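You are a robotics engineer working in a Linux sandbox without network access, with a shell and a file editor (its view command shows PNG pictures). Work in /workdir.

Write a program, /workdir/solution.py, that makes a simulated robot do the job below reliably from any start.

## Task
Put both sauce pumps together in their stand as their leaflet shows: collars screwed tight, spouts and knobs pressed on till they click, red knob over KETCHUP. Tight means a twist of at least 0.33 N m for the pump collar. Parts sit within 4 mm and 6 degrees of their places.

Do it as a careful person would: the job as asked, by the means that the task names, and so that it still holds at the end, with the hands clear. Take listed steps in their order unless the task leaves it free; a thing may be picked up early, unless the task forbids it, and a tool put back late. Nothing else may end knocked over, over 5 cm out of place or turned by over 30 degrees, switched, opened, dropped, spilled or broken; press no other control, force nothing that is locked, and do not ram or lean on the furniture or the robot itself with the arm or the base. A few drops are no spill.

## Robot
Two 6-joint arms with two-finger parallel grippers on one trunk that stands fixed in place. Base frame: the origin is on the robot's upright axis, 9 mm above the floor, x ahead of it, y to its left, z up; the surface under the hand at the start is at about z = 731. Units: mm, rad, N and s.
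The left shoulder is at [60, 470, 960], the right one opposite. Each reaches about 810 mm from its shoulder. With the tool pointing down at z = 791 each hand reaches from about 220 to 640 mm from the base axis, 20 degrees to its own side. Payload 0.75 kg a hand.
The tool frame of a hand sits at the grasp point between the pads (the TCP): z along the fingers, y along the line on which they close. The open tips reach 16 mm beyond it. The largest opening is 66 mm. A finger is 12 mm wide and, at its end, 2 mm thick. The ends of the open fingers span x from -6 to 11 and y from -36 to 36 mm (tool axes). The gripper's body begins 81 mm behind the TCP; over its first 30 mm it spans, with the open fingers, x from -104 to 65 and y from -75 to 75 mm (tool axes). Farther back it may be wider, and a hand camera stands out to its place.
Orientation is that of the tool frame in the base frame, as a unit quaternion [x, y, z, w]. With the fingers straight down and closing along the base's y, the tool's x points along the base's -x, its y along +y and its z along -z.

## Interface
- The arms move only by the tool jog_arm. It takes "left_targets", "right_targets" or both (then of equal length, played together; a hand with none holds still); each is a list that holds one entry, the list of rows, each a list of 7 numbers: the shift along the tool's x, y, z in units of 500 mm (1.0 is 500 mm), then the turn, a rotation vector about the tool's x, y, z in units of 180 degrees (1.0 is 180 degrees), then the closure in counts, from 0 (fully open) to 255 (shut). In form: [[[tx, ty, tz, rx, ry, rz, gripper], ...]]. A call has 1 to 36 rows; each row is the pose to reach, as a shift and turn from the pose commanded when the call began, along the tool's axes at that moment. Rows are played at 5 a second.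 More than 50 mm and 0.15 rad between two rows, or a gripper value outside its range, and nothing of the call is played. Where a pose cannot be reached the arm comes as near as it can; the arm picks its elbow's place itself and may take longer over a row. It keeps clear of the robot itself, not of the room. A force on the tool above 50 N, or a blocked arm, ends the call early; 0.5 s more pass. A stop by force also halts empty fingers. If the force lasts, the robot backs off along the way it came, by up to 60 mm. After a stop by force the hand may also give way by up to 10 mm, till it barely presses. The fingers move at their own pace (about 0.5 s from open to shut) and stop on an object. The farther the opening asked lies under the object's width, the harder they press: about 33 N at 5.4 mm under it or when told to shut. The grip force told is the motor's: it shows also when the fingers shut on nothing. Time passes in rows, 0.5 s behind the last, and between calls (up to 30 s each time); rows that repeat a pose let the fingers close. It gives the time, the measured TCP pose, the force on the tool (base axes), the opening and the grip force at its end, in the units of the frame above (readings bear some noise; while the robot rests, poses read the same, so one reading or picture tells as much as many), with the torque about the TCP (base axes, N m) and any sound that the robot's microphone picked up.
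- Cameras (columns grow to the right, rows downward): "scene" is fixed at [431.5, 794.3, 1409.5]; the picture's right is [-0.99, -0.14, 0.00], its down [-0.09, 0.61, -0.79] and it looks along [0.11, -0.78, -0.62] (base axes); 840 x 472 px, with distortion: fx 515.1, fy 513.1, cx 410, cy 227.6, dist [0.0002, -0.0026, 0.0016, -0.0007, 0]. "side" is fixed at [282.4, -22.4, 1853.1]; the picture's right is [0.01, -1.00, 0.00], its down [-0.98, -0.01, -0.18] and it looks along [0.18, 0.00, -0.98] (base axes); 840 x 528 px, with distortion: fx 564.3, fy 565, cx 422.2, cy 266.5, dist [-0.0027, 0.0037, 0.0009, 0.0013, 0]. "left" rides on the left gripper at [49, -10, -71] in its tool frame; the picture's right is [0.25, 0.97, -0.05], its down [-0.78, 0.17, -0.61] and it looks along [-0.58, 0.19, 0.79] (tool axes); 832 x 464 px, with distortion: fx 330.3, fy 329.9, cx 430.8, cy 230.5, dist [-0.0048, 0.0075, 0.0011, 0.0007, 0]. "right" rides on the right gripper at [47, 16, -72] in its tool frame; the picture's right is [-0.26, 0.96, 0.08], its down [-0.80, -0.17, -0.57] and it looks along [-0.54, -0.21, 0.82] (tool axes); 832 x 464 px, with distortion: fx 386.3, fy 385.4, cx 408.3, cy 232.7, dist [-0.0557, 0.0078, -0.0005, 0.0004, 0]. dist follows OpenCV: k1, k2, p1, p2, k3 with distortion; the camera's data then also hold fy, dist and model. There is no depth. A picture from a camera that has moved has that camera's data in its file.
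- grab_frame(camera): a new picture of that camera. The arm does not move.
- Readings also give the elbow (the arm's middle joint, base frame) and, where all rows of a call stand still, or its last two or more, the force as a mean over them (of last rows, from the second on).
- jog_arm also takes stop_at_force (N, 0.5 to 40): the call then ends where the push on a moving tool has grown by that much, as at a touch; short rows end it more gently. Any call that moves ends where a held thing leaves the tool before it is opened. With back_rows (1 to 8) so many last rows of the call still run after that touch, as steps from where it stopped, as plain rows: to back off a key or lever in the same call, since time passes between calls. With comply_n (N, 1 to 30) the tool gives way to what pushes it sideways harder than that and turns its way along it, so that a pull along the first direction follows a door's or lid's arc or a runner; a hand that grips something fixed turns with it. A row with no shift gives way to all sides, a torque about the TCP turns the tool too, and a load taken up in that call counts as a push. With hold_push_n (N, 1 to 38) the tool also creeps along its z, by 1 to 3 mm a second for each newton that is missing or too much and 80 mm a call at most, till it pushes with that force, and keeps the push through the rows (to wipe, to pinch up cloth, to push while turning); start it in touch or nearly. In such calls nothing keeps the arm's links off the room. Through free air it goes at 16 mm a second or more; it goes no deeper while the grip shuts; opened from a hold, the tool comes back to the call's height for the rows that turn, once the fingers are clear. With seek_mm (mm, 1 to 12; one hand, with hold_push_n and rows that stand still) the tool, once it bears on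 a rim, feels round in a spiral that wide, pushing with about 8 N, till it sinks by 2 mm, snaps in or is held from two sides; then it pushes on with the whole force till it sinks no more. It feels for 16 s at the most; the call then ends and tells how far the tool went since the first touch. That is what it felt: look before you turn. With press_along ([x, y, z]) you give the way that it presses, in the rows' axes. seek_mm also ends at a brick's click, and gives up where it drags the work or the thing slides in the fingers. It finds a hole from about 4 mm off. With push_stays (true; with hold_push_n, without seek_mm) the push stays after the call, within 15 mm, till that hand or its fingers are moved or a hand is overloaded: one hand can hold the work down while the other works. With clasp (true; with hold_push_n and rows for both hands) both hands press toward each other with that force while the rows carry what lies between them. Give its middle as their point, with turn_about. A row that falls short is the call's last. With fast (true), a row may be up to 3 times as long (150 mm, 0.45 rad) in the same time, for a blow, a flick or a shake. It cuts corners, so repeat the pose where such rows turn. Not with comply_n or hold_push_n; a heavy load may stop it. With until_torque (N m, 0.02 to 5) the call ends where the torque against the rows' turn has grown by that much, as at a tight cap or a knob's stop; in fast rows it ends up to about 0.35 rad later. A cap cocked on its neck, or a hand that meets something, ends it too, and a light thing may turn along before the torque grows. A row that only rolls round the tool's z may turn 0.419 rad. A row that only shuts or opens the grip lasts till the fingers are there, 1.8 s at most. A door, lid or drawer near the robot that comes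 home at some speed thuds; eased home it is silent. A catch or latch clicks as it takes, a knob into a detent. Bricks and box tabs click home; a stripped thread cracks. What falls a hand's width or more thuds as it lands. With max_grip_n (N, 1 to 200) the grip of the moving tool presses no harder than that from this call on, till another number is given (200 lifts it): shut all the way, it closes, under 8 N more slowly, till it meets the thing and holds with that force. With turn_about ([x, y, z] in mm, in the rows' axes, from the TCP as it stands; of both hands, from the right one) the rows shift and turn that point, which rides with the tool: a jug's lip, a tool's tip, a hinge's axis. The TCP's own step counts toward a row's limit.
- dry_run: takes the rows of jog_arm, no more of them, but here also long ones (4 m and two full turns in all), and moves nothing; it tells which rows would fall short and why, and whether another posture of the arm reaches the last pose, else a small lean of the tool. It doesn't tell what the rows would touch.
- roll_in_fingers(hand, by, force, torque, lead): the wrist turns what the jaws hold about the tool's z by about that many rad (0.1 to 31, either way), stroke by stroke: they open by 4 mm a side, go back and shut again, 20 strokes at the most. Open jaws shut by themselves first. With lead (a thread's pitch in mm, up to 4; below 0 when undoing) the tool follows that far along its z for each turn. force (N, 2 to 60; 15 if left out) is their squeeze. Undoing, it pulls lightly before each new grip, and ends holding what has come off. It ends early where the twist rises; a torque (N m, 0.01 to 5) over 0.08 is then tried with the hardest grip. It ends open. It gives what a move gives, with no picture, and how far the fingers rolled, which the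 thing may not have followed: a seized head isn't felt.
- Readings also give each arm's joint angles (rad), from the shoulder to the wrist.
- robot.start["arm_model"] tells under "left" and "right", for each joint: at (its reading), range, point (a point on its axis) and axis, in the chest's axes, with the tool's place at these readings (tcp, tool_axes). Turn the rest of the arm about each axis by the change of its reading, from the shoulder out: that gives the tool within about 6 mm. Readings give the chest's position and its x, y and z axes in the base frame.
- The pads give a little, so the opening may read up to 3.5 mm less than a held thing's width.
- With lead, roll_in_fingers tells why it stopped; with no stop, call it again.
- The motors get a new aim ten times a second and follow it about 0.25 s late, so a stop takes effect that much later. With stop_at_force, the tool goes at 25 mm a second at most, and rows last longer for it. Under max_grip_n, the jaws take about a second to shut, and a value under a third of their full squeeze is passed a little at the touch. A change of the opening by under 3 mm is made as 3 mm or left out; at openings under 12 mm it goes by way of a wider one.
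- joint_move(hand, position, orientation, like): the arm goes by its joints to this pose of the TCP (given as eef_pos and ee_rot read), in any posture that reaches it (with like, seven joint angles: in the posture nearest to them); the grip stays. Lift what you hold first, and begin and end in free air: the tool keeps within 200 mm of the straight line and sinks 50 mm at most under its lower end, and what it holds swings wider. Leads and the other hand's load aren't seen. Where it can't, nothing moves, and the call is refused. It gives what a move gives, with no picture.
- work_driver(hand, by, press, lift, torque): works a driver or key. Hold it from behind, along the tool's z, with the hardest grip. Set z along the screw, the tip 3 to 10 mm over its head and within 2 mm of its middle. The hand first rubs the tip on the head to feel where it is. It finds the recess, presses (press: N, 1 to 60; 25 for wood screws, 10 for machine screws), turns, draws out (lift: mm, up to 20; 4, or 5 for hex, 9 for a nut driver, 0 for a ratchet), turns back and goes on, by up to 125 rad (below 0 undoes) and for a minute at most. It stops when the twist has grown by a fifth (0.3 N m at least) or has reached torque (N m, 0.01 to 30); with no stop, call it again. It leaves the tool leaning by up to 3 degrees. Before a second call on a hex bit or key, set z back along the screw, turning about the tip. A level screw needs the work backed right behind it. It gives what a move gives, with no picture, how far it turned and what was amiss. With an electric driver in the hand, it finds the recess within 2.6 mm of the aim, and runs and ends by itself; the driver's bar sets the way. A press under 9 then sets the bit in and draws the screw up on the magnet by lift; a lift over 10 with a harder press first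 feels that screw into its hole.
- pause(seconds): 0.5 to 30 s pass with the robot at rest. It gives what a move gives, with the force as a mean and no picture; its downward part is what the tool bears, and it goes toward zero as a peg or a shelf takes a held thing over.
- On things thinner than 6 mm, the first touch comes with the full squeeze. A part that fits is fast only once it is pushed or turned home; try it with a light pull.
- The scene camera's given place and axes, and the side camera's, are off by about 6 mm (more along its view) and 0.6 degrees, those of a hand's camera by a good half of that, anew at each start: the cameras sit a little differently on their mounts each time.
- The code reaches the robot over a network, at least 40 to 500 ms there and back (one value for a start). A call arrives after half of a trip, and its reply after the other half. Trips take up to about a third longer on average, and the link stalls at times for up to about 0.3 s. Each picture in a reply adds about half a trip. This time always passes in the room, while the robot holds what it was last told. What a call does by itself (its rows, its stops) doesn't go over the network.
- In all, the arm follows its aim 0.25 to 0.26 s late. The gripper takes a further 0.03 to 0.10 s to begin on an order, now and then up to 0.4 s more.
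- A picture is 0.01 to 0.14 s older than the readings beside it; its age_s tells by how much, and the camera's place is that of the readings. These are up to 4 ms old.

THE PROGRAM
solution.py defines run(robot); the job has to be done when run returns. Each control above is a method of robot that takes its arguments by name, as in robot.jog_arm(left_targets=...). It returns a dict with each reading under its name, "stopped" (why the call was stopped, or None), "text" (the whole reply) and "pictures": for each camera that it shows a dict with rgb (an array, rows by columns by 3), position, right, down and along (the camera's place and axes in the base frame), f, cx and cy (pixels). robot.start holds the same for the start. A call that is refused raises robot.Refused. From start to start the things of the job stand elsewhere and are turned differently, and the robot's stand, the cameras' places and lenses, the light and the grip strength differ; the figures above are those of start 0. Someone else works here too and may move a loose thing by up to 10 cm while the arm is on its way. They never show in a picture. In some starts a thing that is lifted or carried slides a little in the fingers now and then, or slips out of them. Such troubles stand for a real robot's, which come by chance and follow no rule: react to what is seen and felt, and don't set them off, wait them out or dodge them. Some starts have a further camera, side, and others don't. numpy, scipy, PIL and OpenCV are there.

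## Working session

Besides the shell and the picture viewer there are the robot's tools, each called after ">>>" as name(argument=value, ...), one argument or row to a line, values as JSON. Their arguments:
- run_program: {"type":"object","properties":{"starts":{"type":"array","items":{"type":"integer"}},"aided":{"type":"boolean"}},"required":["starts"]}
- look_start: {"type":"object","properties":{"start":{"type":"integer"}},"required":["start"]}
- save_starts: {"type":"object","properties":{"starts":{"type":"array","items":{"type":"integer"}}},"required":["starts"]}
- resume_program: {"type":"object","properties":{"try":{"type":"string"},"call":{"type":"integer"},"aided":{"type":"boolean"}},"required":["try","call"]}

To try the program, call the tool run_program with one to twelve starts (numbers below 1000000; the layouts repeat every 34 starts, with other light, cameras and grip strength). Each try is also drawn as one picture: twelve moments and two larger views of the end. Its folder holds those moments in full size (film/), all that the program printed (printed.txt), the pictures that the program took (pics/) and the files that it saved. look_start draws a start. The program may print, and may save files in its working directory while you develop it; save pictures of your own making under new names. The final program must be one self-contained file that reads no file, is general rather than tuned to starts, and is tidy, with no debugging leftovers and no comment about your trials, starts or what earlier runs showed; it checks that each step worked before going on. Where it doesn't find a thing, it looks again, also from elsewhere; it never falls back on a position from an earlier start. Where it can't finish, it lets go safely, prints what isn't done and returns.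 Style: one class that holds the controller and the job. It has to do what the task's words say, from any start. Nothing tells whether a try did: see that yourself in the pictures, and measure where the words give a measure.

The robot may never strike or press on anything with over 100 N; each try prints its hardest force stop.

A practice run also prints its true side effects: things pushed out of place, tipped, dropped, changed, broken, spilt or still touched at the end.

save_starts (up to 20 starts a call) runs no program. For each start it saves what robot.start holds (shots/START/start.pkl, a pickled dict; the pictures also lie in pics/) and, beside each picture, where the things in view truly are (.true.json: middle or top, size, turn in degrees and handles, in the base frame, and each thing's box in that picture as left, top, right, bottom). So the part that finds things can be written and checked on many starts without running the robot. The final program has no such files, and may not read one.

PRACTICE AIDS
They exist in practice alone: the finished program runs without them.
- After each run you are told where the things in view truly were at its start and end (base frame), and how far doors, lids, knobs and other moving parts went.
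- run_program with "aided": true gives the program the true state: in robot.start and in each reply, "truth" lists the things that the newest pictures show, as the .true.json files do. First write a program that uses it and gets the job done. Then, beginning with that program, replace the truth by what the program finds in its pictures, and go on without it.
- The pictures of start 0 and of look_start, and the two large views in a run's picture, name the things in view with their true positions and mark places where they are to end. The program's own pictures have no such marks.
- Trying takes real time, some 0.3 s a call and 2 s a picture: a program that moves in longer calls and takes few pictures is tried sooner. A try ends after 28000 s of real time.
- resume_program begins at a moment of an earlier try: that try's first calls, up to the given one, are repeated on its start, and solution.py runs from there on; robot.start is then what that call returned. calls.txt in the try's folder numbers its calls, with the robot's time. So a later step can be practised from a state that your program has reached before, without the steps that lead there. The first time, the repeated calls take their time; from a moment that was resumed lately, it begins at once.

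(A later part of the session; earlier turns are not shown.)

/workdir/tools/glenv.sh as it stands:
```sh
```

```bash
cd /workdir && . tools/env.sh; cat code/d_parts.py
```

```text
# ------------------------------------------------------------------------------------------------ the parts

TABLE_Z, ROUND = -10, 24
COMPASS = about(Z, 2.4 * np.arange(96)) @ about(Y, np.arccos(np.linspace(-.99, .99, 96))) @ Z


def solid(z0, z1, outer=0, inner=-9999, at=(0, 0), half=(0, 0)):
    """What lies between two heights and between two distances from a rectangle."""
    return Record(at=np.array([*at, (z0 + z1) / 2], "f"), half=np.array([*half, (z1 - z0) / 2], "f"),
                  inner=inner, outer=outer)


def distance_to(body, points):
    def corner(a, b):
        return np.hypot(np.maximum(a, 0), np.maximum(b, 0)) + np.minimum(np.maximum(a, b), 0)

    x, y, z = (np.abs(points[..., k] - body.at[k]) - body.half[k] for k in range(3))
    radius = corner(x, y)
    return corner(np.maximum(radius - body.outer, body.inner - radius), z)


SOLIDS = {
    "stand": [solid(0, 84.2, half=(59.4, 111.8)), solid(0, 11.5, 0, -2.9, (TRAY_X, 0), (31.6, 107)),
              solid(0, 8.1, at=(-32.6, 0), half=(92, 111.8))],
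    "mat": [solid(0, height, outer, at=(x, y)) for x, y, outer, _, height in HOLDERS],
    "ground": [solid(-99, -1.5, at=(-19.9, 0), half=(159.9, 410.2)), solid(-999, TABLE_Z - 1.5, half=(999, 999))],
    "leaflets": [solid(0, 315, at=(95, 0), half=(105, 480))],
    "platform": [solid(0, 838, half=(205, 720))],
    "pan": [solid(0, 14, 5, 2.1, half=(21.5, 95)), solid(0, 3, 4, half=(21.5, 95))],
    "grate": [solid(0, 16, 0, -2.5, half=(21.5, 94.5)), solid(8, 16, half=(21.5, 94.5))],
    "jar": [solid(0, 92, 7, 4.4, half=(43, 38)), solid(0, 3, 6, half=(43, 38))],
    "lid": [solid(6, 8.1, half=(52, 47)), solid(0, 6, 0, -2, half=(45.5, 40.5)),
            solid(8, 24.6, 18.9, at=(NECK_X, 0)), solid(8, 22.5, 10.4, at=(SOCKET_X, 0))],
    "barrel": [solid(0, 85, 13.7), solid(85, 95, 17.5, 12)],
    "ball": [solid(0, 16, 7.5)],
    "spring": [solid(0, 50, 10)],
    "plunger": [solid(0, 13, 10.3), solid(13, 73, 5.9)],
    "collar": [solid(0, 26.5, 24.4)],
    "knob": [solid(0, 15, 13.9), solid(15, 30, 21)],
    "spout": [solid(14.3, 33, 8.5), solid(0, 52, 4.65), solid(47.6, 57, 4.65, at=(-30, 0), half=(26, 0)),
              solid(33.7, 50, 4.65, at=(-62, 0))],
}


def grips(point, width, azimuths=(0,), tilts=range(-170, 181, 10), banks=(0,), beyond=8, lowest=-99, cost=0, play=9):
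    """Grips that pinch a part at a point, with the tips so far beyond it but not under a lowest height.

    Each is (pose of the tips in the part, the jaws' gap on the way there and when shut, cost); the angles are in degrees.
    """
    found = []
    for azimuth, tilt, bank in itertools.product(azimuths, tilts, banks):
        T = pose(tool_axes(azimuth * DEG, tilt * DEG, bank * DEG), point) @ pose(at=beyond * Z)
        rise = max(lowest - T[2, 3] + 5 * abs(T[2, 0]), 0)
        for extra, more in ((play, 0), (.6 * play, .8))[:1 + (play > 6)]:
            found.append((shifted(T, rise * Z), (min(width + 2 * extra, WIDE_OPEN), width), cost + more))
    return found


def edge_grips(x, y, thickness):
    """Grips on both faces of a flat part at a point of its edge."""
    found = grips((np.hypot(x, y), 0, thickness / 2), thickness, (90,), range(-60, 61, 15), (90,), beyond=3, cost=4, play=6)
    return [(pose(about(Z, np.arctan2(y, x))) @ tips, *rest) for tips, *rest in found]


def resting(shape, ups):
    """Poses in which a mesh touches the ground over the origin, each with one of some directions pointing up."""
    return np.array([pose(R, -(R @ shape.middle) * [1, 1, 0] - (shape.V @ R[2]).min() * Z)
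                     for R in (aligning(np.array(up, float), Z) for up in ups)])


def visibility(shape, dots):
    """For each direction of the compass, which of some dots on a mesh can be seen from there."""
    found = []
    for way in COMPASS:
        M = pose(aligning(way, -Z), 250 * Z) @ pose(at=-shape.middle)
        points = apply(M, dots)
        found.append(cast([(shape, M)], points / points[:, 2:])[0] > points[:, 2] - .5)
    return np.array(found)


def part_kind(name, host, seat, mouth, drop, turns, ups, holds, pushes=()):
    """What is known of a kind of part.

    It belongs at a seat in its host. On the way down it first meets the assembly at the height of its mouth
    above that seat, and it is let go at the height of its drop. It looks the same so many times in a turn about
    z, and it can rest with any of the ups pointing up. It is carried with one of the holds and put in with up to its
    force, after which it may stand proud by some mm; a push fit is then pressed home with one of the pushes.
    """
    shape, random = MESHES[name], np.random.default_rng(0)
    likes = pose(about(Z, np.arange(turns) * 2 * np.pi / turns))
    flips = {"ball": np.arange(0, 71, 10), "spring": np.array([0, 180])}.get(name, np.zeros(1))
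    likes = (likes[:, None] @ swung(np.eye(4), about(Y, -flips * DEG), shape.middle)).reshape(-1, 4, 4)
    corners = shape.V[shape.F]
    area = norm(np.cross(corners[:, 1] - corners[:, 0], corners[:, 2] - corners[:, 0]))
    share = area / np.bincount(shape.labels, area)[shape.labels] ** .7
    face = np.searchsorted(np.cumsum(share), (np.arange(96) + .5) / 96 * share.sum())
    dots = (corners[face] * random.dirichlet([1, 1, 1], 96)[..., None]).sum(1)
    cloud = (corners[:, None] * random.dirichlet([.4] * 3, (len(corners), 24))[..., None]).sum(2).reshape(-1, 3)
    cloud = cloud[np.unique((cloud / (3 + shape.radius / 6)).round(), True, axis=0)[1]]
    pieces = np.unique(ALIKE[shape.labels])
    extremes = [V[(V @ COMPASS[::3].T).argmax(0)] for V in (corners[ALIKE[shape.labels] == piece].reshape(-1, 3) for piece in pieces)]
    worth = np.full(256, .3 if name == "stand" else -.15)
    worth[[L.room, L.mat]], worth[[L.robot, BEYOND]], worth[np.isin(ALIKE, ALIKE[shape.labels])] = -1, 0, .6
    holds, pushes = (Record(**dict(zip(("tips", "jaws", "costs"), map(np.array, zip(*rows))))) if rows else None
                     for rows in (holds, pushes))
    return Record(name=name, host=host, seat=np.array(seat, float), mouth=mouth, drop=drop, turns=turns, likes=likes,
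                  proud={"plunger": 36, "collar": 15, "knob": 9, "spout": 10}.get(name, 2.6),
                  force={"plunger": 35, "knob": 7, "spout": 7}.get(name, 0),
                  bays=(0,) if name in ("pan", "grate") else (1, -1), rests=resting(shape, ups), shape=shape,
                  worth=worth, pieces=pieces, corners=np.array(extremes), dots=dots, names=shape.labels[face], visible=visibility(shape, dots), cloud=cloud, holds=holds, pushes=pushes)


LEANS, BELOW, AROUND = range(-70, 71, 5), range(115, 246, 5), range(0, 360, 15)
TIPPED = [(*side, rise) for side in ((1, 0), (-1, 0), (0, 1), (0, -1)) for rise in (.85, .5)]
KINDS = {kind.name: kind for kind in (
    part_kind("pan", "stand", (TRAY_X, 0, 8.2), 3.3, 0, 2, [Z, -Z, X],
              sum((grips((-25.1, y, 10), 2.8, (90, 270), LEANS, lowest=5.5, cost=abs(y) / 15, play=5)
                   for y in (-40, -20, 0, 20, 40)), grips((0, 98.6, 10), 2.8, (0, 180), LEANS, lowest=5.5, cost=6, play=5))
              + sum((grips((0, y, 6), 53, (90, 270), beyond=3, cost=3, play=6) for y in (-30, 0, 30)), [])
              + edge_grips(21, 0, 14)),
    part_kind("grate", "pan", (0, 0, 3.3), 10.7, 5, 2, [Z, -Z, X],
              sum((grips((0, y, 13), 43, (90, 270), LEANS, lowest=8, cost=abs(y) / 10, play=5)
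                   + grips((0, y, 6), 43, (90, 270), BELOW, beyond=4, play=5) for y in (-40, -20, 0, 20, 40)), [])
              + sum((grips((0, y, 13), 43, (90, 270), LEANS[::2], lowest=6, cost=12, play=5) for y in (-82, 82)), [])
              + grips((20.2, 0, 2), 2.5, (90, 270), BELOW, beyond=2, cost=4, play=5)
              + edge_grips(18, 0, 16)),
    part_kind("jar", "stand", (0, BAY_Y, 8.2), 76, 0, 2, [Z, X, Y],
              grips((48.8, 0, 87), 2.4, (90, 270), LEANS, lowest=80.5, play=6)
              + grips((0, 43.8, 87), 2.4, (0, 180), LEANS, lowest=80.5, play=6)),
    part_kind("lid", "jar", (0, 0, 86.3), 6, 0, 1, [Z],
              grips((NECK_X, 0, 19), 37.4, AROUND, range(-40, 61, 10), beyond=7, lowest=10.5)
              + sum((grips((x, y, -1.3), 2, (0, 180), BELOW, beyond=3, play=6) for x in (-20, 0, 20) for y in (39.5, -39.5)), [])
              + edge_grips(0, 39, 8) + edge_grips(0, -39, 8) + edge_grips(45, 0, 8) + edge_grips(-46, 0, 8)),
    part_kind("barrel", "lid", (NECK_X, 0, -60.4), 85, 7, ROUND, [Z, (1, 0, .046), -Z],
              grips((0, 0, 90), 35, beyond=9, lowest=81) + grips((0, 0, 90), 35, beyond=2, cost=4)),
    part_kind("ball", "barrel", (0, 0, 6.7), 91, 91, ROUND, [Z],
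              sum((grips((x, 0, 8), 16, tilts=(0,), beyond=2.5, cost=4 + x * x, play=4) for x in (0, 2.8, -2.8)),
                  grips((0, 0, 8), 16, tilts=(0,), beyond=5.5))),
    part_kind("spring", "barrel", (0, 0, 8.3), 86.7, 60, ROUND, [Z, X],
              grips((0, 0, 41), 20, beyond=7.5) + grips((0, 0, 41), 20, beyond=2.5, cost=4, play=4)),
    part_kind("plunger", "barrel", (0, 0, 58.4), 36.6, 0, ROUND, [Z, (1, 0, -.075)],
              grips((0, 0, 58), 11.8, beyond=9) + grips((0, 0, 50), 11.8, beyond=5.5, cost=1)
              + grips((0, 0, 7), 20.6, beyond=2.5, cost=4, play=4),
              grips((0, 0, 63), 11.8, beyond=9)),
    part_kind("collar", "lid", (NECK_X, 0, 12.3), 59, 8, ROUND, [Z, X, -Z],
              grips((0, 0, 15), 48.6, beyond=8)),
    part_kind("knob", "plunger", (0, 0, 60), 13, 2, ROUND, [Z, X, -Z, (.9, 0, .43)],
              grips((0, 0, 21), 42, beyond=8),
              grips((3, 0, 0), 0, tilts=range(10, 61, 10), beyond=0, lowest=31, play=0)),
    part_kind("spout", "lid", (SOCKET_X, 0, 8.2), 14.3, 2, 1, [(.08, 1, -.035), (.08, -1, -.035), Z],
              sum((grips((x, 0, 52.3), 9.3, banks=(90, -90), beyond=3.8, cost=5, play=7) for x in (-20, -40)),
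                  grips((0, 0, 26), 17, AROUND, range(-90, 91, 10), beyond=6.5)
                  + grips((0, 0, 26), 17, (70, 90, 110, 250, 270, 290), (-85, -60, 60, 85), beyond=2.5, cost=4, play=4)),
              sum((grips((6.5, 0, 0), 9.3, (azimuth,), (tilt,), beyond=0, lowest=35.7, cost=abs(azimuth) / 3 + 70 / tilt, play=6)
                   for azimuth in range(-20, 21, 5) for tilt in range(20, 81, 10)), [])),
)}
LONG, HIDDEN, HOLLOW = ("pan", "grate"), ("ball", "spring"), ("pan", "grate", "jar", "collar")
STAND = part_kind("stand", "mat", (0, 0, 0), 0, 0, 1, [Z], ())


def nearest_like(kind, W, like, scale=1):
    """Of the poses in which a part looks as at W, the one that is turned most like another."""
    if kind.name == "ball":
        return shifted(like, apply(W - like, kind.shape.middle * scale))
    poses = W @ stretched(kind.likes, scale)
    W = poses[(poses[:, :3, :3] * like[:3, :3]).sum((1, 2)).argmax()]
    return W @ pose(about(Z, heading(inverse(W) @ like))) if kind.turns == ROUND else W


def turned_round(kind, rests):
    """Some poses of a part, each turned about z by steps until it looks the same again."""
    return np.array([pose(about(Z, azimuth * DEG)) @ rest for rest in rests
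                     for azimuth in range(0, 360 // kind.turns if abs(rest[2, 2]) > .99 else 360, 30)])


def distinct(kind, poses, apart, most):
    """The first few of some poses of a part that differ by more than an angle, or by a like shift."""
    found, middle, ball = [], pose(at=kind.dots.mean(0)), kind.name == "ball"
    while len(poses) and len(found) < most:
        found.append(poses[0])
        twins = poses[0] @ kind.likes[:1 if ball else None] @ middle
        turned = np.einsum("aij,bij->ab", poses[:, :3, :3], twins[:, :3, :3]).max(1) < 1 + 2 * np.cos(apart)
        poses = poses[turned & (not ball) | (norm((poses @ middle - twins[0])[:, :3, 3]) > 30 * apart)]
    return np.array(found)


def likeness(kind, poses, views):
    """How well the labels in some views agree with a part at each of some poses in the mat's frame."""
    total = 0
    for view in views:
        M = inverse(view.camera.T) @ poses
        points = apply(M, kind.dots)
        rows, columns = pixels_at(view, flattened(points))
        found, clear = view.labels[rows, columns], points[..., 2] < view.depth[rows, columns] + 4
        front = clear & kind.visible[((inverse(M)[..., :3, 3] - kind.shape.middle) @ COMPASS.T).argmax(-1)]
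        total = (total + (kind.worth[found] * clear).sum(-1) / (clear.sum(-1) + 2)
                 + .6 * (front & (found == kind.names)).sum(-1) / (front.sum(-1) + 1))
    return total


def coverage(kind, poses, views):
    """How well a part at each of some poses covers the hints in some views: pixels on the borders of its labels."""
    total, ways = 0, about(Z, np.arange(12) * np.pi / 6)[:, :2, 0].T.astype("f")
    for view in views:
        points = apply(inverse(view.camera.T) @ poses[:, None], kind.corners).astype("f")
        nearest = points[..., 2].min(2)[:, view.pieces]
        outside = (view.hints @ ways - (flattened(points) @ ways).max(2)[:, view.pieces]).max(2) * nearest
        shows = (nearest > 15) & (nearest < view.depth[pixels_at(view, view.hints)] + 4)
        total = total + (shows / (1 + outside.clip(0) / (1 + kind.shape.radius / 25))).sum(1) / 40
    return total


def backed(T, by, rise=1):
    """A tool pose drawn back along the fingers and, by the rise, along z, but not along the line on which they close."""
    up = Z - T[..., :3, 1] * T[..., 2, 1:2]
    return shifted(T, unit(rise * up * np.sign(.3 - T[..., 2, 2:3]) - T[..., :3, 2]) * by)
```

```bash
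cd /workdir && . tools/env.sh; for d in runs/02[4-9]_* runs/03[07]_* runs/040_*; do [ -f $d/trace.txt ] && echo "$(basename $d) plunger:$(grep -c 'push_home plunger' $d/trace.txt) knob:$(grep -c 'push_home knob' $d/trace.txt) spout:$(grep -c 'push_home spout' $d/trace.txt) $(grep 'pose_in plunger' $d/trace.txt | sed -E 's/.*\[(.*)\] (.*)/\1 \2/' | awk '$6>-20 && $6<40 {printf "%s(%.2f) ", $6, $7}')"; done
```

```text
024_start137 plunger:0 knob:2 spout:5 -0.7(0.91) -1.1(0.87) 
024_start139 plunger:0 knob:2 spout:1 0.8(0.83) -0.4(0.96) 
024_start145 plunger:0 knob:3 spout:5 -0.7(0.90) 0.4(0.75) 
024_start148 plunger:0 knob:0 spout:0 
025_start151 plunger:0 knob:2 spout:2 0.(0.72) 1.6(0.69) 
025_start153 plunger:0 knob:0 spout:0 -1.3(0.89) -1.2(0.89) 
025_start159 plunger:0 knob:0 spout:0 
025_start166 plunger:0 knob:0 spout:0 
026_start149 plunger:5 knob:2 spout:1 -1.2(0.88) 14.3(0.74) 11.9(0.80) 10.(0.80) 6.9(0.76) 6.1(0.63) -1.6(0.82) 
026_start153 plunger:2 knob:1 spout:0 -1.4(0.94) 2.1(0.85) 2.4(0.89) 1.1(0.93) 
026_start159 plunger:0 knob:0 spout:0 
026_start166 plunger:0 knob:0 spout:0 
027_start171 plunger:0 knob:0 spout:0 
027_start172 plunger:0 knob:0 spout:0 
027_start174 plunger:0 knob:0 spout:0 
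027_start175 plunger:0 knob:0 spout:0 
028_start173 plunger:0 knob:2 spout:5 -1.1(0.74) -0.4(0.79) 
028_start182 plunger:3 knob:2 spout:2 5.9(0.62) 3.9(0.79) 3.9(0.79) -0.1(0.69) -0.7(0.75) 
028_start193 plunger:0 knob:2 spout:2 -0.7(0.81) -0.7(0.73) 
028_start202 plunger:0 knob:2 spout:2 -0.6(0.79) -0.8(0.89) 
029_start176 plunger:0 knob:2 spout:3 -0.8(0.93) -0.3(0.80) 
029_start177 plunger:0 knob:2 spout:2 -0.5(0.92) -0.5(0.86) 
029_start178 plunger:0 knob:0 spout:0 
029_start180 plunger:0 knob:0 spout:0 
029_start184 plunger:0 knob:0 spout:0 
029_start187 plunger:0 knob:2 spout:2 -0.9(0.80) -0.3(0.78) 
029_start191 plunger:0 knob:2 spout:2 -0.7(0.90) -0.7(0.91) 
029_start200 plunger:0 knob:2 spout:2 -1.6(0.90) -1.2(0.90) 
030_start204 plunger:0 knob:2 spout:2 -2.2(0.88) -1.2(0.69) 
030_start206 plunger:0 knob:2 spout:2 -0.6(0.88) -1.1(0.78) 
030_start209 plunger:0 knob:1 spout:2 -0.8(0.86) -2.3(0.86) 
030_start212 plunger:0 knob:0 spout:0 
030_start214 plunger:0 knob:2 spout:2 -0.7(0.73) 0.1(0.89) 
030_start215 plunger:0 knob:0 spout:0 -0.4(0.90) 0.4(0.89) 
030_start218 plunger:0 knob:2 spout:2 -1.7(0.87) -1.5(0.68) 
030_start220 plunger:0 knob:2 spout:1 -0.1(0.81) -1.(0.83) 
030_start223 plunger:0 knob:2 spout:2 -0.4(0.93) -0.6(0.82) 
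030_start226 plunger:0 knob:2 spout:5 -1.1(0.90) -1.1(0.75) 
030_start232 plunger:0 knob:2 spout:2 -0.4(0.72) 1.1(0.86) 
030_start233 plunger:0 knob:2 spout:3 -1.1(0.76) -0.8(0.62) 
037_start249 plunger:0 knob:2 spout:2 -0.1(0.86) -0.7(0.96) 
037_start250 plunger:0 knob:2 spout:2 -0.9(0.67) -0.4(0.76) 
037_start262 plunger:0 knob:0 spout:0 
037_start264 plunger:0 knob:0 spout:0 -0.5(0.85) -3.2(0.62) -3.2(0.62) -0.9(0.67) 
037_start265 plunger:0 knob:2 spout:2 -0.8(0.85) 0.3(0.84) 
037_start269 plunger:0 knob:2 spout:2 -1.2(0.82) -0.8(0.82) 
037_start271 plunger:3 knob:2 spout:1 7.9(0.93) 7.8(0.74) 1.3(0.90) 13.9(0.84) 1.7(0.81) 1.7(0.81) -1.6(0.84) 
037_start297 plunger:0 knob:2 spout:0 -1.4(0.88) -0.8(0.69) 
040_start259 plunger:0 knob:2 spout:2 -1.6(0.92) -0.4(0.90) 
040_start266 plunger:8 knob:2 spout:2 7.7(0.61) 13.(0.81) 2.1(0.83) 11.5(0.89) -1.(0.97) 27.(0.68) 12.4(0.53) 6.6(0.63) 6.(0.89) 0.2(0.86) 
040_start282 plunger:0 knob:2 spout:2 -1.8(0.71) 0.2(0.92) 
040_start285 plunger:0 knob:2 spout:2 -1.(0.91) -1.2(0.89) 
040_start286 plunger:0 knob:2 spout:2 -0.6(0.85) -0.7(0.88) 
040_start289 plunger:0 knob:2 spout:2 -0.3(0.92) -0.4(0.89) 
040_start294 plunger:12 knob:0 spout:0 6.6(0.85) -0.7(0.97) 25.4(0.77) 12.(0.60) 22.5(0.80) 22.5(0.80) 5.2(0.59) 11.6(0.67) 2.7(0.65) 2.4(0.62) 10.1(0.71) 9.(0.64) 5.9(0.94) 3.6(0.86) 1.8(0.82) 
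040_start295 plunger:0 knob:2 spout:2 -1.4(0.92) -1.8(0.88) 
040_start296 plunger:0 knob:2 spout:2 -1.6(0.90) -0.1(0.70) 
040_start298 plunger:1 knob:2 spout:2 11.1(0.69) -1.3(0.96) -0.9(0.42) 
040_start302 plunger:0 knob:2 spout:2 -0.2(0.85) -0.1(0.83) 
040_start331 plunger:0 knob:2 spout:3 -0.6(0.91) -0.5(0.83) 
```

```bash
cd /workdir && . tools/env.sh; cat code/e_know.py
```

```text
# -------------------------------------------------------------------------------------------------- the job

FAINT, PLAIN = .2, .45
HASTY, THOROUGH = 1, 14
TIGHT, VERY_TIGHT = .42, .6
PASSING, SLIDING = (.2, .2, .2, .6, .6, .6), (.6, 2.6, .6, .8, .25, .8)


class PumpAssembly:
    """Knows where things are, moves the arms and does the job.

    All that has a place is a frame in one tree: parts hang from the mat, from the part that they sit in or from a
    hand. One Kalman filter holds these frames, the common scale of the parts and the offsets of the joints.
    A step that goes wrong raises RuntimeError and is tried again from what is then seen.
    """

    def __init__(self, robot):
        self.robot, self.net, self.random = robot, load_net(), np.random.default_rng(0)
        self.frames, self.parts, self.views, self.arms, self.cameras, self.seated = [], [], [], [], {}, {}
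        self.offsets, self.moves, self.clicks = np.r_[-.03, np.zeros(12)], 0, 0
        self.balances, self.surveyed, self.troubled, self.wanted = {}, False, False, None
        self.P = np.diag(np.r_[.04, np.tile([.6, .5, .6, 1.7, 1.7, 4], 2) * DEG] ** 2)
        self.mat = self.add_frame(None, np.eye(4), np.zeros(6), "mat")
        self.stand = self.add_part(STAND, (0, 0, .2, .7, .7, 0))
        self.landmarks = [self.mat] + [self.add_frame(self.mat, np.eye(4), (0, 0, 0, 1.5, 1.5, 0), f"holder{number}")
                                       for number in range(len(HOLDERS))]
        self.add_frame(self.mat, pose(about(Y, .52), (165, 0, 0)), shape="leaflets")
        for number, hand in enumerate(HANDS):
            self.arms.append(Record(hand=hand, shoulder=np.array([60., 470 * SIDE[hand], 960]), opening=WIDE_OPEN,
                                    slot=slice(1 + 6 * number, 7 + 6 * number), trim=np.zeros(6),
                                    parked=np.array([-.1 * SIDE[hand], -.45, 1.95, 0, 1.25, 0]), aim=None,
                                    in_step=False, held=None, squeeze=FULL_SQUEEZE, last_opening=WIDE_OPEN))
        self.note(robot.start)
        for arm, other in zip(self.arms, self.arms[::-1]):
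            arm.other, arm.last_seen = other, arm.reading
            arm.tool = self.add_frame(None, np.eye(4), PASSING, arm=arm)
            arm.fingers = [self.add_frame(arm.tool, np.eye(4), shape="finger") for _ in range(2)]
            arm.mount = inverse(arm.reading) @ camera_pose(robot.start["pictures"][arm.hand])
            self.cameras[arm.hand] = self.add_frame(arm.tool, arm.mount, (.35, .35, .35, 3, 3, 4))
        for name, picture in robot.start["pictures"].items():
            self.balances[name] = white_balance(picture["rgb"])
            if name not in HANDS:
                self.cameras[name] = self.add_frame(None, camera_pose(picture), (.5, .5, .5, 7, 7, 7))

    # ------------------------------------------------------------------------------------- where things are

    @property
    def scale(self):
        return np.exp(self.offsets[0])

    def add_frame(self, parent, T, spread=None, shape=None, arm=None):
        frame = Record(parent=parent, T=T, shape=shape, arm=arm, slot=None, known=True, number=len(self.frames),
                       scales=shape not in (None, "finger"))
        self.frames.append(frame)
        if spread is not None:
            frame.slot, self.P = slice(len(self.P), len(self.P) + 6), np.pad(self.P, (0, 6))
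            self.loosen(frame, spread)
        return frame

    def add_part(self, kind, spread):
        part = self.add_frame(self.mat, np.eye(4), spread, kind.name)
        vars(part).update(kind=kind, known=kind is STAND, bay=None, fit=None, doubted=False, home=False,
                          picks=0, misses=0, missed=[], shunned=0, red=.3)
        self.parts.append(part)
        return part

    def blur(self, frame, spread):
        """Makes a frame more unsure by a spread (degrees, mm); a held part turns about the grip."""
        root = np.diag(np.multiply(spread, [DEG] * 3 + [1] * 3))
        if frame.scales and frame.parent and frame.parent.arm:
            root[3:, :3] = skew(TIPS / 2 - frame.T[:3, 3]) @ root[:3, :3]
        self.P[frame.slot, frame.slot] += root @ root.T

    def loosen(self, frame, spread, keep=0.):
        """Makes a frame as unsure as the spread says, keeping a share of what was known."""
        self.P[frame.slot] *= keep
        self.P[:, frame.slot] *= keep
        self.blur(frame, np.multiply(spread, np.sqrt(1 - keep ** 2)))

    def size(self, frame):
        return self.scale if frame and frame.scales else 1

    def angles(self, arm):
        return arm.q + self.offsets[arm.slot]

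    def base_of(self, frame):
        if frame.parent:
            return self.pose_of(frame.parent)
        return links(frame.arm.shoulder, self.angles(frame.arm))[3] if frame.arm else np.eye(4)

    def pose_of(self, frame):
        return self.base_of(frame) @ stretched(frame.T, self.size(frame.parent))

    def in_world(self, frame, T):
        return self.pose_of(frame) @ stretched(T, self.size(frame))

    def in_frame(self, frame, W):
        return stretched(inverse(self.pose_of(frame)) @ W, 1 / self.size(frame))

    def hang(self, part, parent, spread):
        part.T, part.parent = self.in_frame(parent, self.pose_of(part)), parent
        self.loosen(part, spread)

    def twists(self, frame):
        """How a frame turns and shifts, about the origin, with each of the filter's unknowns."""
        J, base = self.twists(frame.parent) if frame.parent else np.zeros((6, len(self.P))), self.base_of(frame)
        R, shift = base[:3, :3], base[:3, :3] @ frame.T[:3, 3] * self.size(frame.parent)
        if frame.arm:
            J[:, frame.arm.slot] = joint_twists(frame.arm.shoulder, self.angles(frame.arm))
        if frame.parent and frame.parent.scales:
            J[3:, 0] += shift
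        if frame.slot:
            J[:, frame.slot] = np.block([[R, 0 * R], [skew(base[:3, 3] + shift) @ R, R * self.size(frame.parent)]])
        return J

    def belief(self):
        return self.offsets, [frame.T for frame in self.frames], self.P.copy()

    def believe(self, belief, step=None):
        self.offsets, poses, self.P = belief[0], belief[1], belief[2].copy()
        for frame, T in zip(self.frames, poses):
            frame.T = nudged(T, step[frame.slot]) if frame.slot and step is not None else T
        if step is not None:
            self.offsets = self.offsets + step[:len(self.offsets)]

    # ---------------------------------------------------------------------------------------------- looking

    def in_sight(self, view):
        """The frames that a view may show, and their meshes and poses in its camera."""
        to_camera, frames, items = inverse(self.pose_of(view.camera)), [], []
        for frame in self.frames:
            if frame.shape and frame.known and (view.moves == self.moves or not frame.parent or not frame.parent.arm):
                shape, M = MESHES[frame.shape], scaled(to_camera @ self.pose_of(frame), self.size(frame))
                middle = apply(M, shape.middle)
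                if (np.abs(middle[:2]) < middle[2] * view.centre * 1.1 / view.focal + 1.7 * shape.radius).all():
                    frames.append(frame)
                    items.append((shape, M))
        return frames, items

    def fit(self, views, wanted, shaken=False):
        """Fits all that is unsure to the outlines of some frames; gives (points matched, points due) for each.

        The sides of a long part count only as far as its ends match too.
        """
        start, step, numbers = self.belief(), np.zeros(len(self.P)), {frame.number for frame in wanted}
        if shaken:
            step = self.random.multivariate_normal(step, self.P, check_valid="ignore", method="eigh")
            self.believe(start, step)
        for cooling in .55 ** np.arange(12):
            H, g, widest, tally = np.zeros_like(self.P), np.zeros_like(step), 0, np.zeros((len(self.frames), 4))
            for view in views:
                frames, items = self.in_sight(view)
                which = [k for k, frame in enumerate(frames) if frame.number in numbers
                         and (frame.shape != "finger" or frame.parent is view.camera.parent)]
                edge, C = outline(items, view.focal, 9, which), self.pose_of(view.camera)
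                slope = np.c_[edge.normal, -(edge.normal * edge.P[:, :2]).sum(1) / edge.P[:, 2]] @ C[:3, :3].T
                zoom = view.focal / edge.P[:, 2]
                rows = np.c_[np.cross(apply(C, edge.P), slope), slope] * zoom[:, None]
                spread, moves, camera = np.zeros(len(rows)), {}, self.twists(view.camera)
                for k in np.unique(edge.item):
                    A, own = self.twists(frames[k]) - camera, edge.item == k
                    A[3:, 0] -= C[:3, :3] @ items[k][1][:3, 3] * frames[k].scales
                    spread[own], moves[k] = np.sqrt(np.abs((rows[own] @ (A @ self.P @ A.T) * rows[own]).sum(1))), A
                spread, grain = np.minimum(spread, 25) * cooling, np.hypot(.6, .2 * zoom)
                offset, trust, hidden = edge_offsets(view, edge, 2.5 * spread + 4 * grain)
                weight = trust / (1 + (offset / (1.5 * grain + 1.2 * spread)) ** 2) ** 2 / (grain ** 2 + spread ** 2 / 10)
                for k, A in moves.items():
                    own = edge.item == k
                    terms = np.c_[rows[own], offset[own], grain[own]]
                    S = terms.T @ (terms * weight[own, None]) * 25 / (25 + own.sum())
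                    S -= np.outer(S[7], S[7]) / (S[7, 7] + 6)
                    H, g = H + A.T @ S[:6, :6] @ A, g + A.T @ S[:6, 6]
                    marks, M = own & ~hidden & [(trust > 0) & (np.abs(offset) < 2 * grain), own], items[k][1]
                    ends = (np.abs((edge.P - M[:3, 3]) @ M[:3, 1]) > 90 * self.scale ** 2) & (frames[k].shape in LONG)
                    tally[frames[k].number] += np.r_[marks, marks & ends].sum(1)
                    widest = max(widest, np.median(spread[own] / grain[own]))
            P = np.linalg.solve(np.eye(len(H)) + self.P @ H, self.P)
            step = P @ (g + H @ step)
            self.believe(start, step)
            if widest < .6 and cooling < 1:
                break
        self.P, (matched, due, ends_matched, ends_due) = (P + P.T) / 2, tally.T
        return np.c_[np.minimum(matched, 2.5 * due * (ends_matched + 1) / (ends_due + 1)), due]

    def take_in(self, pictures):
        """Corrects what is known by new pictures, and notes which parts do not show where they should."""
        views = [develop(self.net, picture) for picture in pictures.values()]
        for view, name in zip(views, pictures):
            view.camera, view.moves = self.cameras[name], self.moves
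        wanted, fingers = self.landmarks + self.parts, []
        for arm in self.arms:
            if arm.hand in pictures:
                self.note_pose(arm, camera_pose(pictures[arm.hand]) @ inverse(arm.mount), arm.q)
            keep, arm.last_seen = np.exp(-span(arm.last_seen, arm.reading) / 150), arm.reading
            arm.tool.T = nudged(np.eye(4), gap(np.eye(4), arm.tool.T) * keep)
            self.loosen(arm.tool, PASSING, keep)
            for finger, side in zip(arm.fingers, (np.eye(4), MIRROR)):
                finger.T = side @ pose(at=Y * arm.width / 2)
            fingers += arm.fingers * (not self.surveyed)
        start, tries = self.belief(), []
        while len(tries) < (2 if self.surveyed else 12) and not any(found.quality > .62 for found in tries):
            matched, due = self.fit(views, wanted + fingers, bool(tries)).T
            quality = sum(matched[frame.number] for frame in wanted) / (sum(due[frame.number] for frame in wanted) + 10)
            tries.append(Record(quality=quality, belief=self.belief(), matched=matched, due=due))
            self.believe(start)
        best = max(tries, key=lambda found: found.quality)
        for part in self.parts:
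            whole = [other.number for other in self.parts if other is part or part is self.stand and other.bay is not None]
            matched, due = best.matched[whole].sum(), best.due[whole].sum()
            part.fit = matched / due if due >= (90 if part is self.stand else 20) else None
        amiss = [part.number for part in self.parts if part.fit is not None and part.fit < .3]
        if amiss and self.surveyed:
            self.fit(views, [frame for frame in wanted if frame.number not in amiss])
        elif best.quality > .4 or self.surveyed:
            self.believe(best.belief)
        else:
            return 0
        for view in views:
            view.camera = Record(parent=self.mat, T=self.in_frame(self.mat, self.pose_of(view.camera)), slot=None,
                                 arm=None)
        self.views = self.views[-11:] + views
        return best.quality

    def pictures(self, *cameras):
        taken = {name: self.listen(self.robot.grab_frame(camera=name))["pictures"][name] for name in cameras}
        return {name: dict(picture, rgb=cv2.transform(picture["rgb"], self.balances[name])) for name, picture in taken.items()}

    def look(self, *cameras):
        """Takes pictures in; a loose part that does not show at its place is followed if it plainly stands nearby."""
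        self.take_in(self.pictures(*cameras))
        for part in self.parts * self.surveyed:
            if part.parent is self.mat and part.bay is None and part.fit is not None:
                was, belief, part.doubted = part.T, self.belief(), part.fit < FAINT
                if part.doubted and self.find(part, self.views[-len(cameras):], HASTY) > PLAIN and part.flat:
                    part.doubted = span(part.T, was, 300 * (part is self.stand)) > 150
                if part.doubted:
                    self.believe(belief)
                    part.known, part.fit = True, 0

    def inspect(self, part, *cameras):
        """Looks at a part and tells whether it may be there; where it shows badly, poses farther off are tried."""
        def score(poses):
            return likeness(part.kind, self.in_frame(self.mat, self.in_world(part.parent, poses)), views)

        self.look(*cameras)
        views, loose = self.views[-len(cameras):], part.parent is self.mat
        if part.fit is not None and part.fit < PLAIN:
            tries, former = [(part.fit, self.belief())], score(part.T)
            play = .5 if part.parent.shape == "barrel" else 4
            self.loosen(part, (2.5, 12, 2.5, 5, 1, 5) if part.parent.arm else (5, 5, 8, play, play, 1 if loose else 4))
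            start = self.belief()
            poses = nudged(part.T, 1.5 * self.random.multivariate_normal(np.zeros(6), self.P[part.slot, part.slot], 1000))
            slides = np.outer(range(-100, 101, 20) if part.shape in LONG else [0], Y)
            for part.T in [*part.T @ pose(at=slides), *poses[np.argsort(-score(poses))[:4]]]:
                matched, due = self.fit(views, [part])[part.number]
                if matched > max(PLAIN, part.fit + .15) * (due + 5) and score(part.T) > former - .1:
                    tries.append((matched / (due + 5), self.belief()))
                self.believe(start)
            part.fit, best = max(tries, key=lambda found: found[0])
            self.believe(best)
        return part.fit is None or part.fit > FAINT or not loose and score(part.T) > .3

    def ground(self, points, margin=0):
        """The height of the mat or the table under points of the mat's frame."""
        return np.where((np.abs(points[..., :2] + (19.9, 0)) + margin < (159.9, 410.2)).all(-1), 0, TABLE_Z)

    def unexplained(self, kind, view):
        """A view without those labels of a kind of part that known parts explain, and with the depth of what is built."""
        worth, labels, C, (frames, items) = kind.worth, view.labels.copy(), view.camera.T, self.in_sight(view)
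        rows, columns = np.nonzero(worth[labels] > .5)
        rays, taken = rays_through(view, rows, columns), np.zeros_like(labels)
        landing = apply(C, rays * -C[2, 3] / np.minimum(rays @ C[2, :3], -.01)[:, None])
        taken[rows, columns] = cast([item for item in items if worth[item[0].labels].max() > .5], rays)[1]
        taken = (cv2.dilate(taken, np.ones((9, 9)))[rows, columns] > 0) | (np.abs(landing[:, :2] + (40, 0)) > (350, 620)).any(1)
        labels[rows[taken], columns[taken]] = BEYOND
        border = cv2.morphologyEx(labels, cv2.MORPH_GRADIENT, np.ones((5, 5)))[rows, columns] > 0
        hints = self.random.permutation(np.flatnonzero(border & ~taken))[::2][:40]
        pieces = np.searchsorted(kind.pieces, ALIKE[labels[rows[hints], columns[hints]]])
        sights = np.c_[0 * rays + C[:3, 3], rays @ C[:3, :3].T, labels[rows, columns]][~taken]
        grid = np.mgrid[4:labels.shape[0]:8, 4:labels.shape[1]:8]
        built = [item for frame, item in zip(frames, items) if frame is self.stand or getattr(frame, "bay", None) is not None]
        coarse = cast(built, rays_through(view, *grid.reshape(2, -1)))[0].reshape(grid[0].shape).astype("f")
        depth = np.where(worth[labels] > .5, *(
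            cv2.resize(grown(coarse, None), labels.shape[::-1], interpolation=cv2.INTER_NEAREST)
            for grown in (cv2.dilate, cv2.erode)))
        labels[np.isin(labels, STAND.shape.labels) & (worth[labels] < 0)] = L.room
        return Record(**{**vars(view), "labels": labels, "depth": depth}, sights=sights, hints=rays[hints, :2], pieces=pieces)

    def scatter(self, kind, sights, count):
        """Random poses of a kind of part, each on a line of sight that shows its label; the first ones rest on the ground."""
        origin, ray, label = np.split(self.random.choice(sights, count), [3, 6], axis=1)
        leans = self.random.normal(size=(count, 3)) * self.random.choice([.15, .4, 1.5], (count, 1))
        leans[:1200] = 0
        poses = pose(turn(leans) @ about(Z, self.random.uniform(0, 2 * np.pi, count))) @ self.random.choice(kind.rests, count)
        poses = shifted(poses, -apply(poses, kind.corners.reshape(-1, 3))[..., 2:].min(1) * Z)
        dot = kind.dots[(self.random.random((count, len(kind.dots))) + (kind.names == label)).argmax(1)]
        dot, fall = (poses @ pose(at=dot))[:, :3, 3], np.minimum(ray[:, 2:], -.02)
        level = np.where(np.arange(count) < 900, self.ground(origin + ray * (dot - origin)[:, 2:] / fall),
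                         TABLE_Z + 140 * self.random.random(count) ** 2)
        return shifted(poses, origin + ray * (level[:, None] + (dot - origin)[:, 2:]) / fall - dot)

    def guesses(self, kind, views, effort=THOROUGH):
        """Place by place, likely poses (in the mat's frame) of a kind of part among the pixels that nothing known explains."""
        def score(poses):
            points = apply(poses, kind.corners.reshape(-1, 3)[::3])
            rests = np.interp((points[..., 2] - self.ground(points)).min(1), [-30, -2, 3, 20],
                              [-1, 0, 0, -.4 if kind.name == "ball" else -.05])
            return likeness(kind, poses, views) + coverage(kind, poses, views) + rests * len(views)

        def climb(poses):
            for size in .7 ** np.arange(9):
                steps = self.random.normal(0, size, (len(poses), 16, 6)) * np.repeat([.25, 1 + kind.shape.radius / 9], 3)
                steps[:, 0], steps[:, 2::2] = 0, steps[:, 2::2] * [.2, .2, 1, 1, 1, .2]
                tries = nudged(poses[:, None] @ middle, steps) @ inverse(middle)
                scores = score(tries.reshape(-1, 4, 4)).reshape(len(poses), -1)
                poses = tries[np.arange(len(poses)), scores.argmax(1)][np.argsort(-scores.max(1))]
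                poses = distinct(kind, poses, .3, int(5 + 14 * effort * size ** 2))
            return poses

        views, effort = [self.unexplained(kind, view) for view in views], max(round(effort / len(views)), 1)
        sights, middle = np.concatenate([view.sights for view in views]), pose(at=kind.dots.mean(0))
        if len(sights) < 12:
            return
        berths = [self.berth(kind, bay) for bay in kind.bays]
        poses = np.r_[self.scatter(kind, sights, 1500 * effort),
                      [self.in_frame(self.mat, self.in_world(berth.host, berth.T)) for berth in berths]]
        poses, turned = poses[np.argsort(-score(poses))], turned_round(kind, kind.rests)
        quarters = (middle @ pose(Rotation.create_group("O").as_matrix()) @ inverse(middle))[:24 * (effort > 1)]
        for _ in range(4):
            best = climb(distinct(kind, poses[:99 * effort], .4, 12 * effort))
            foot = ((best[0] - turned) @ middle)[:, :3, 3] * [1, 1, 0] + apply(best[0], kind.shape.V)[:, 2].min() * Z
            near = climb(np.r_[shifted(turned, foot), best, best[0] @ quarters])
            scores = score(near)
            yield near[scores > max(.9 * scores[0], .3)]
            poses = poses[np.argsort(norm(((poses - best[0]) @ middle)[:, :2, 3]) < 50, kind="stable")]

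    def find(self, part, views, effort=THOROUGH):
        """Seeks a part in some views, anywhere but in mid-air; tells how well it fits there.

        A hollow part has the same outline upside down, so that is believed only if it fits much better.
        """
        self.hang(part, self.mat, np.zeros(6))
        former, part.known, tries = [part.T] if part.known else [], False, [(0, part.T)]
        for poses in itertools.chain([former], self.guesses(part.kind, views, effort)):
            for part.T in poses:
                for _ in range(2):
                    part.known = True
                    self.loosen(part, (5, 5, 6, 3, 3, 2.5))
                    matched, due = self.fit(views, [part])[part.number]
                    lower = shifted(self.pose_of(part), np.outer([-4, -8, -12], Z))
                    if matched > .3 * (due + 15) and self.clearance(part, lower, self.obstacles(part), 1) < 0:
                        tries.append((matched / (due + 15), part.T))
                    if not .15 < matched / (due + 15) < .75:
                        break
            part.known = False
            if max(found[0] for found in tries) > .6 and (poses is not former or effort == HASTY):
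                break
        doubt = .18 if part.shape in HOLLOW else .05
        part.fit, part.T = max(tries, key=lambda found: found[0] - doubt * (found[1][2, 2] < -.5))
        part.known = bool(part.fit > 0)
        self.lay(part, 1.5)
        if part.known and part.kind.name == "knob":
            part.red = self.redness(part, L.knob)
        return part.fit

    def lay(self, part, slack):
        """Takes a loose part not to sink into the ground, and to rest flat on it if it nearly does."""
        kind, points = part.kind, apply(part.T, part.kind.shape.V)
        sunk = (self.ground(points, 6) - points[:, 2]).max()
        part.T, part.flat = shifted(part.T, max(sunk - 1.2 * (kind.name != "ball"), 0) * Z), False
        middle = apply(part.T, kind.shape.middle)
        if kind.name == "ball":
            part.T, part.flat = pose(at=middle - kind.shape.middle), sunk > -3
            return self.loosen(part, (0, 0, 0, slack, slack, 1))
        if kind.turns == ROUND:
            part.T = part.T @ pose(about(Z, np.arctan2(part.T[2, 1], part.T[2, 0])))
        for up in kind.rests[:2, 2, :3] if kind.name == "spout" else [*kind.rests[:, 2, :3], -Z]:
            flat = swung(part.T, aligning(part.T[:3, :3] @ up, Z), middle)
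            air, rocking = apply(flat, kind.shape.V)[:, 2].min() - self.ground(middle), .3 if abs(up[2]) > .99 else 1
            if part.T[2, :3] @ up > .9 and span(flat, part.T, max(kind.shape.radius, 40)) < 3.5 and abs(air) < 3:
                part.T, part.flat = shifted(flat, -air * Z), True
                return self.loosen(part, (rocking, rocking, slack, slack, slack, .5))
        return self.loosen(part, (2.5, 2.5, 1.5 * slack, slack, slack, 1))

    def redness(self, frame, label, side=0):
        """How red the pixels with a label are on a frame, or on its one side."""
        colours = [np.zeros((0, 3))]
        for view in self.views:
            rows, columns = np.nonzero(view.labels == label)
            rays, M = rays_through(view, rows, columns), inverse(self.in_frame(frame, self.pose_of(view.camera)))
            depth, _, owner = cast([(MESHES[frame.shape], M)], rays)
            colours.append(view.rgb[rows, columns][(owner == 0) & (apply(inverse(M), rays * depth[:, None])[:, 1] * side >= 0)])
        red, green, _ = np.concatenate(colours).T
        return np.median((red - green) / (red + green + 1)) if len(red) else 0
```

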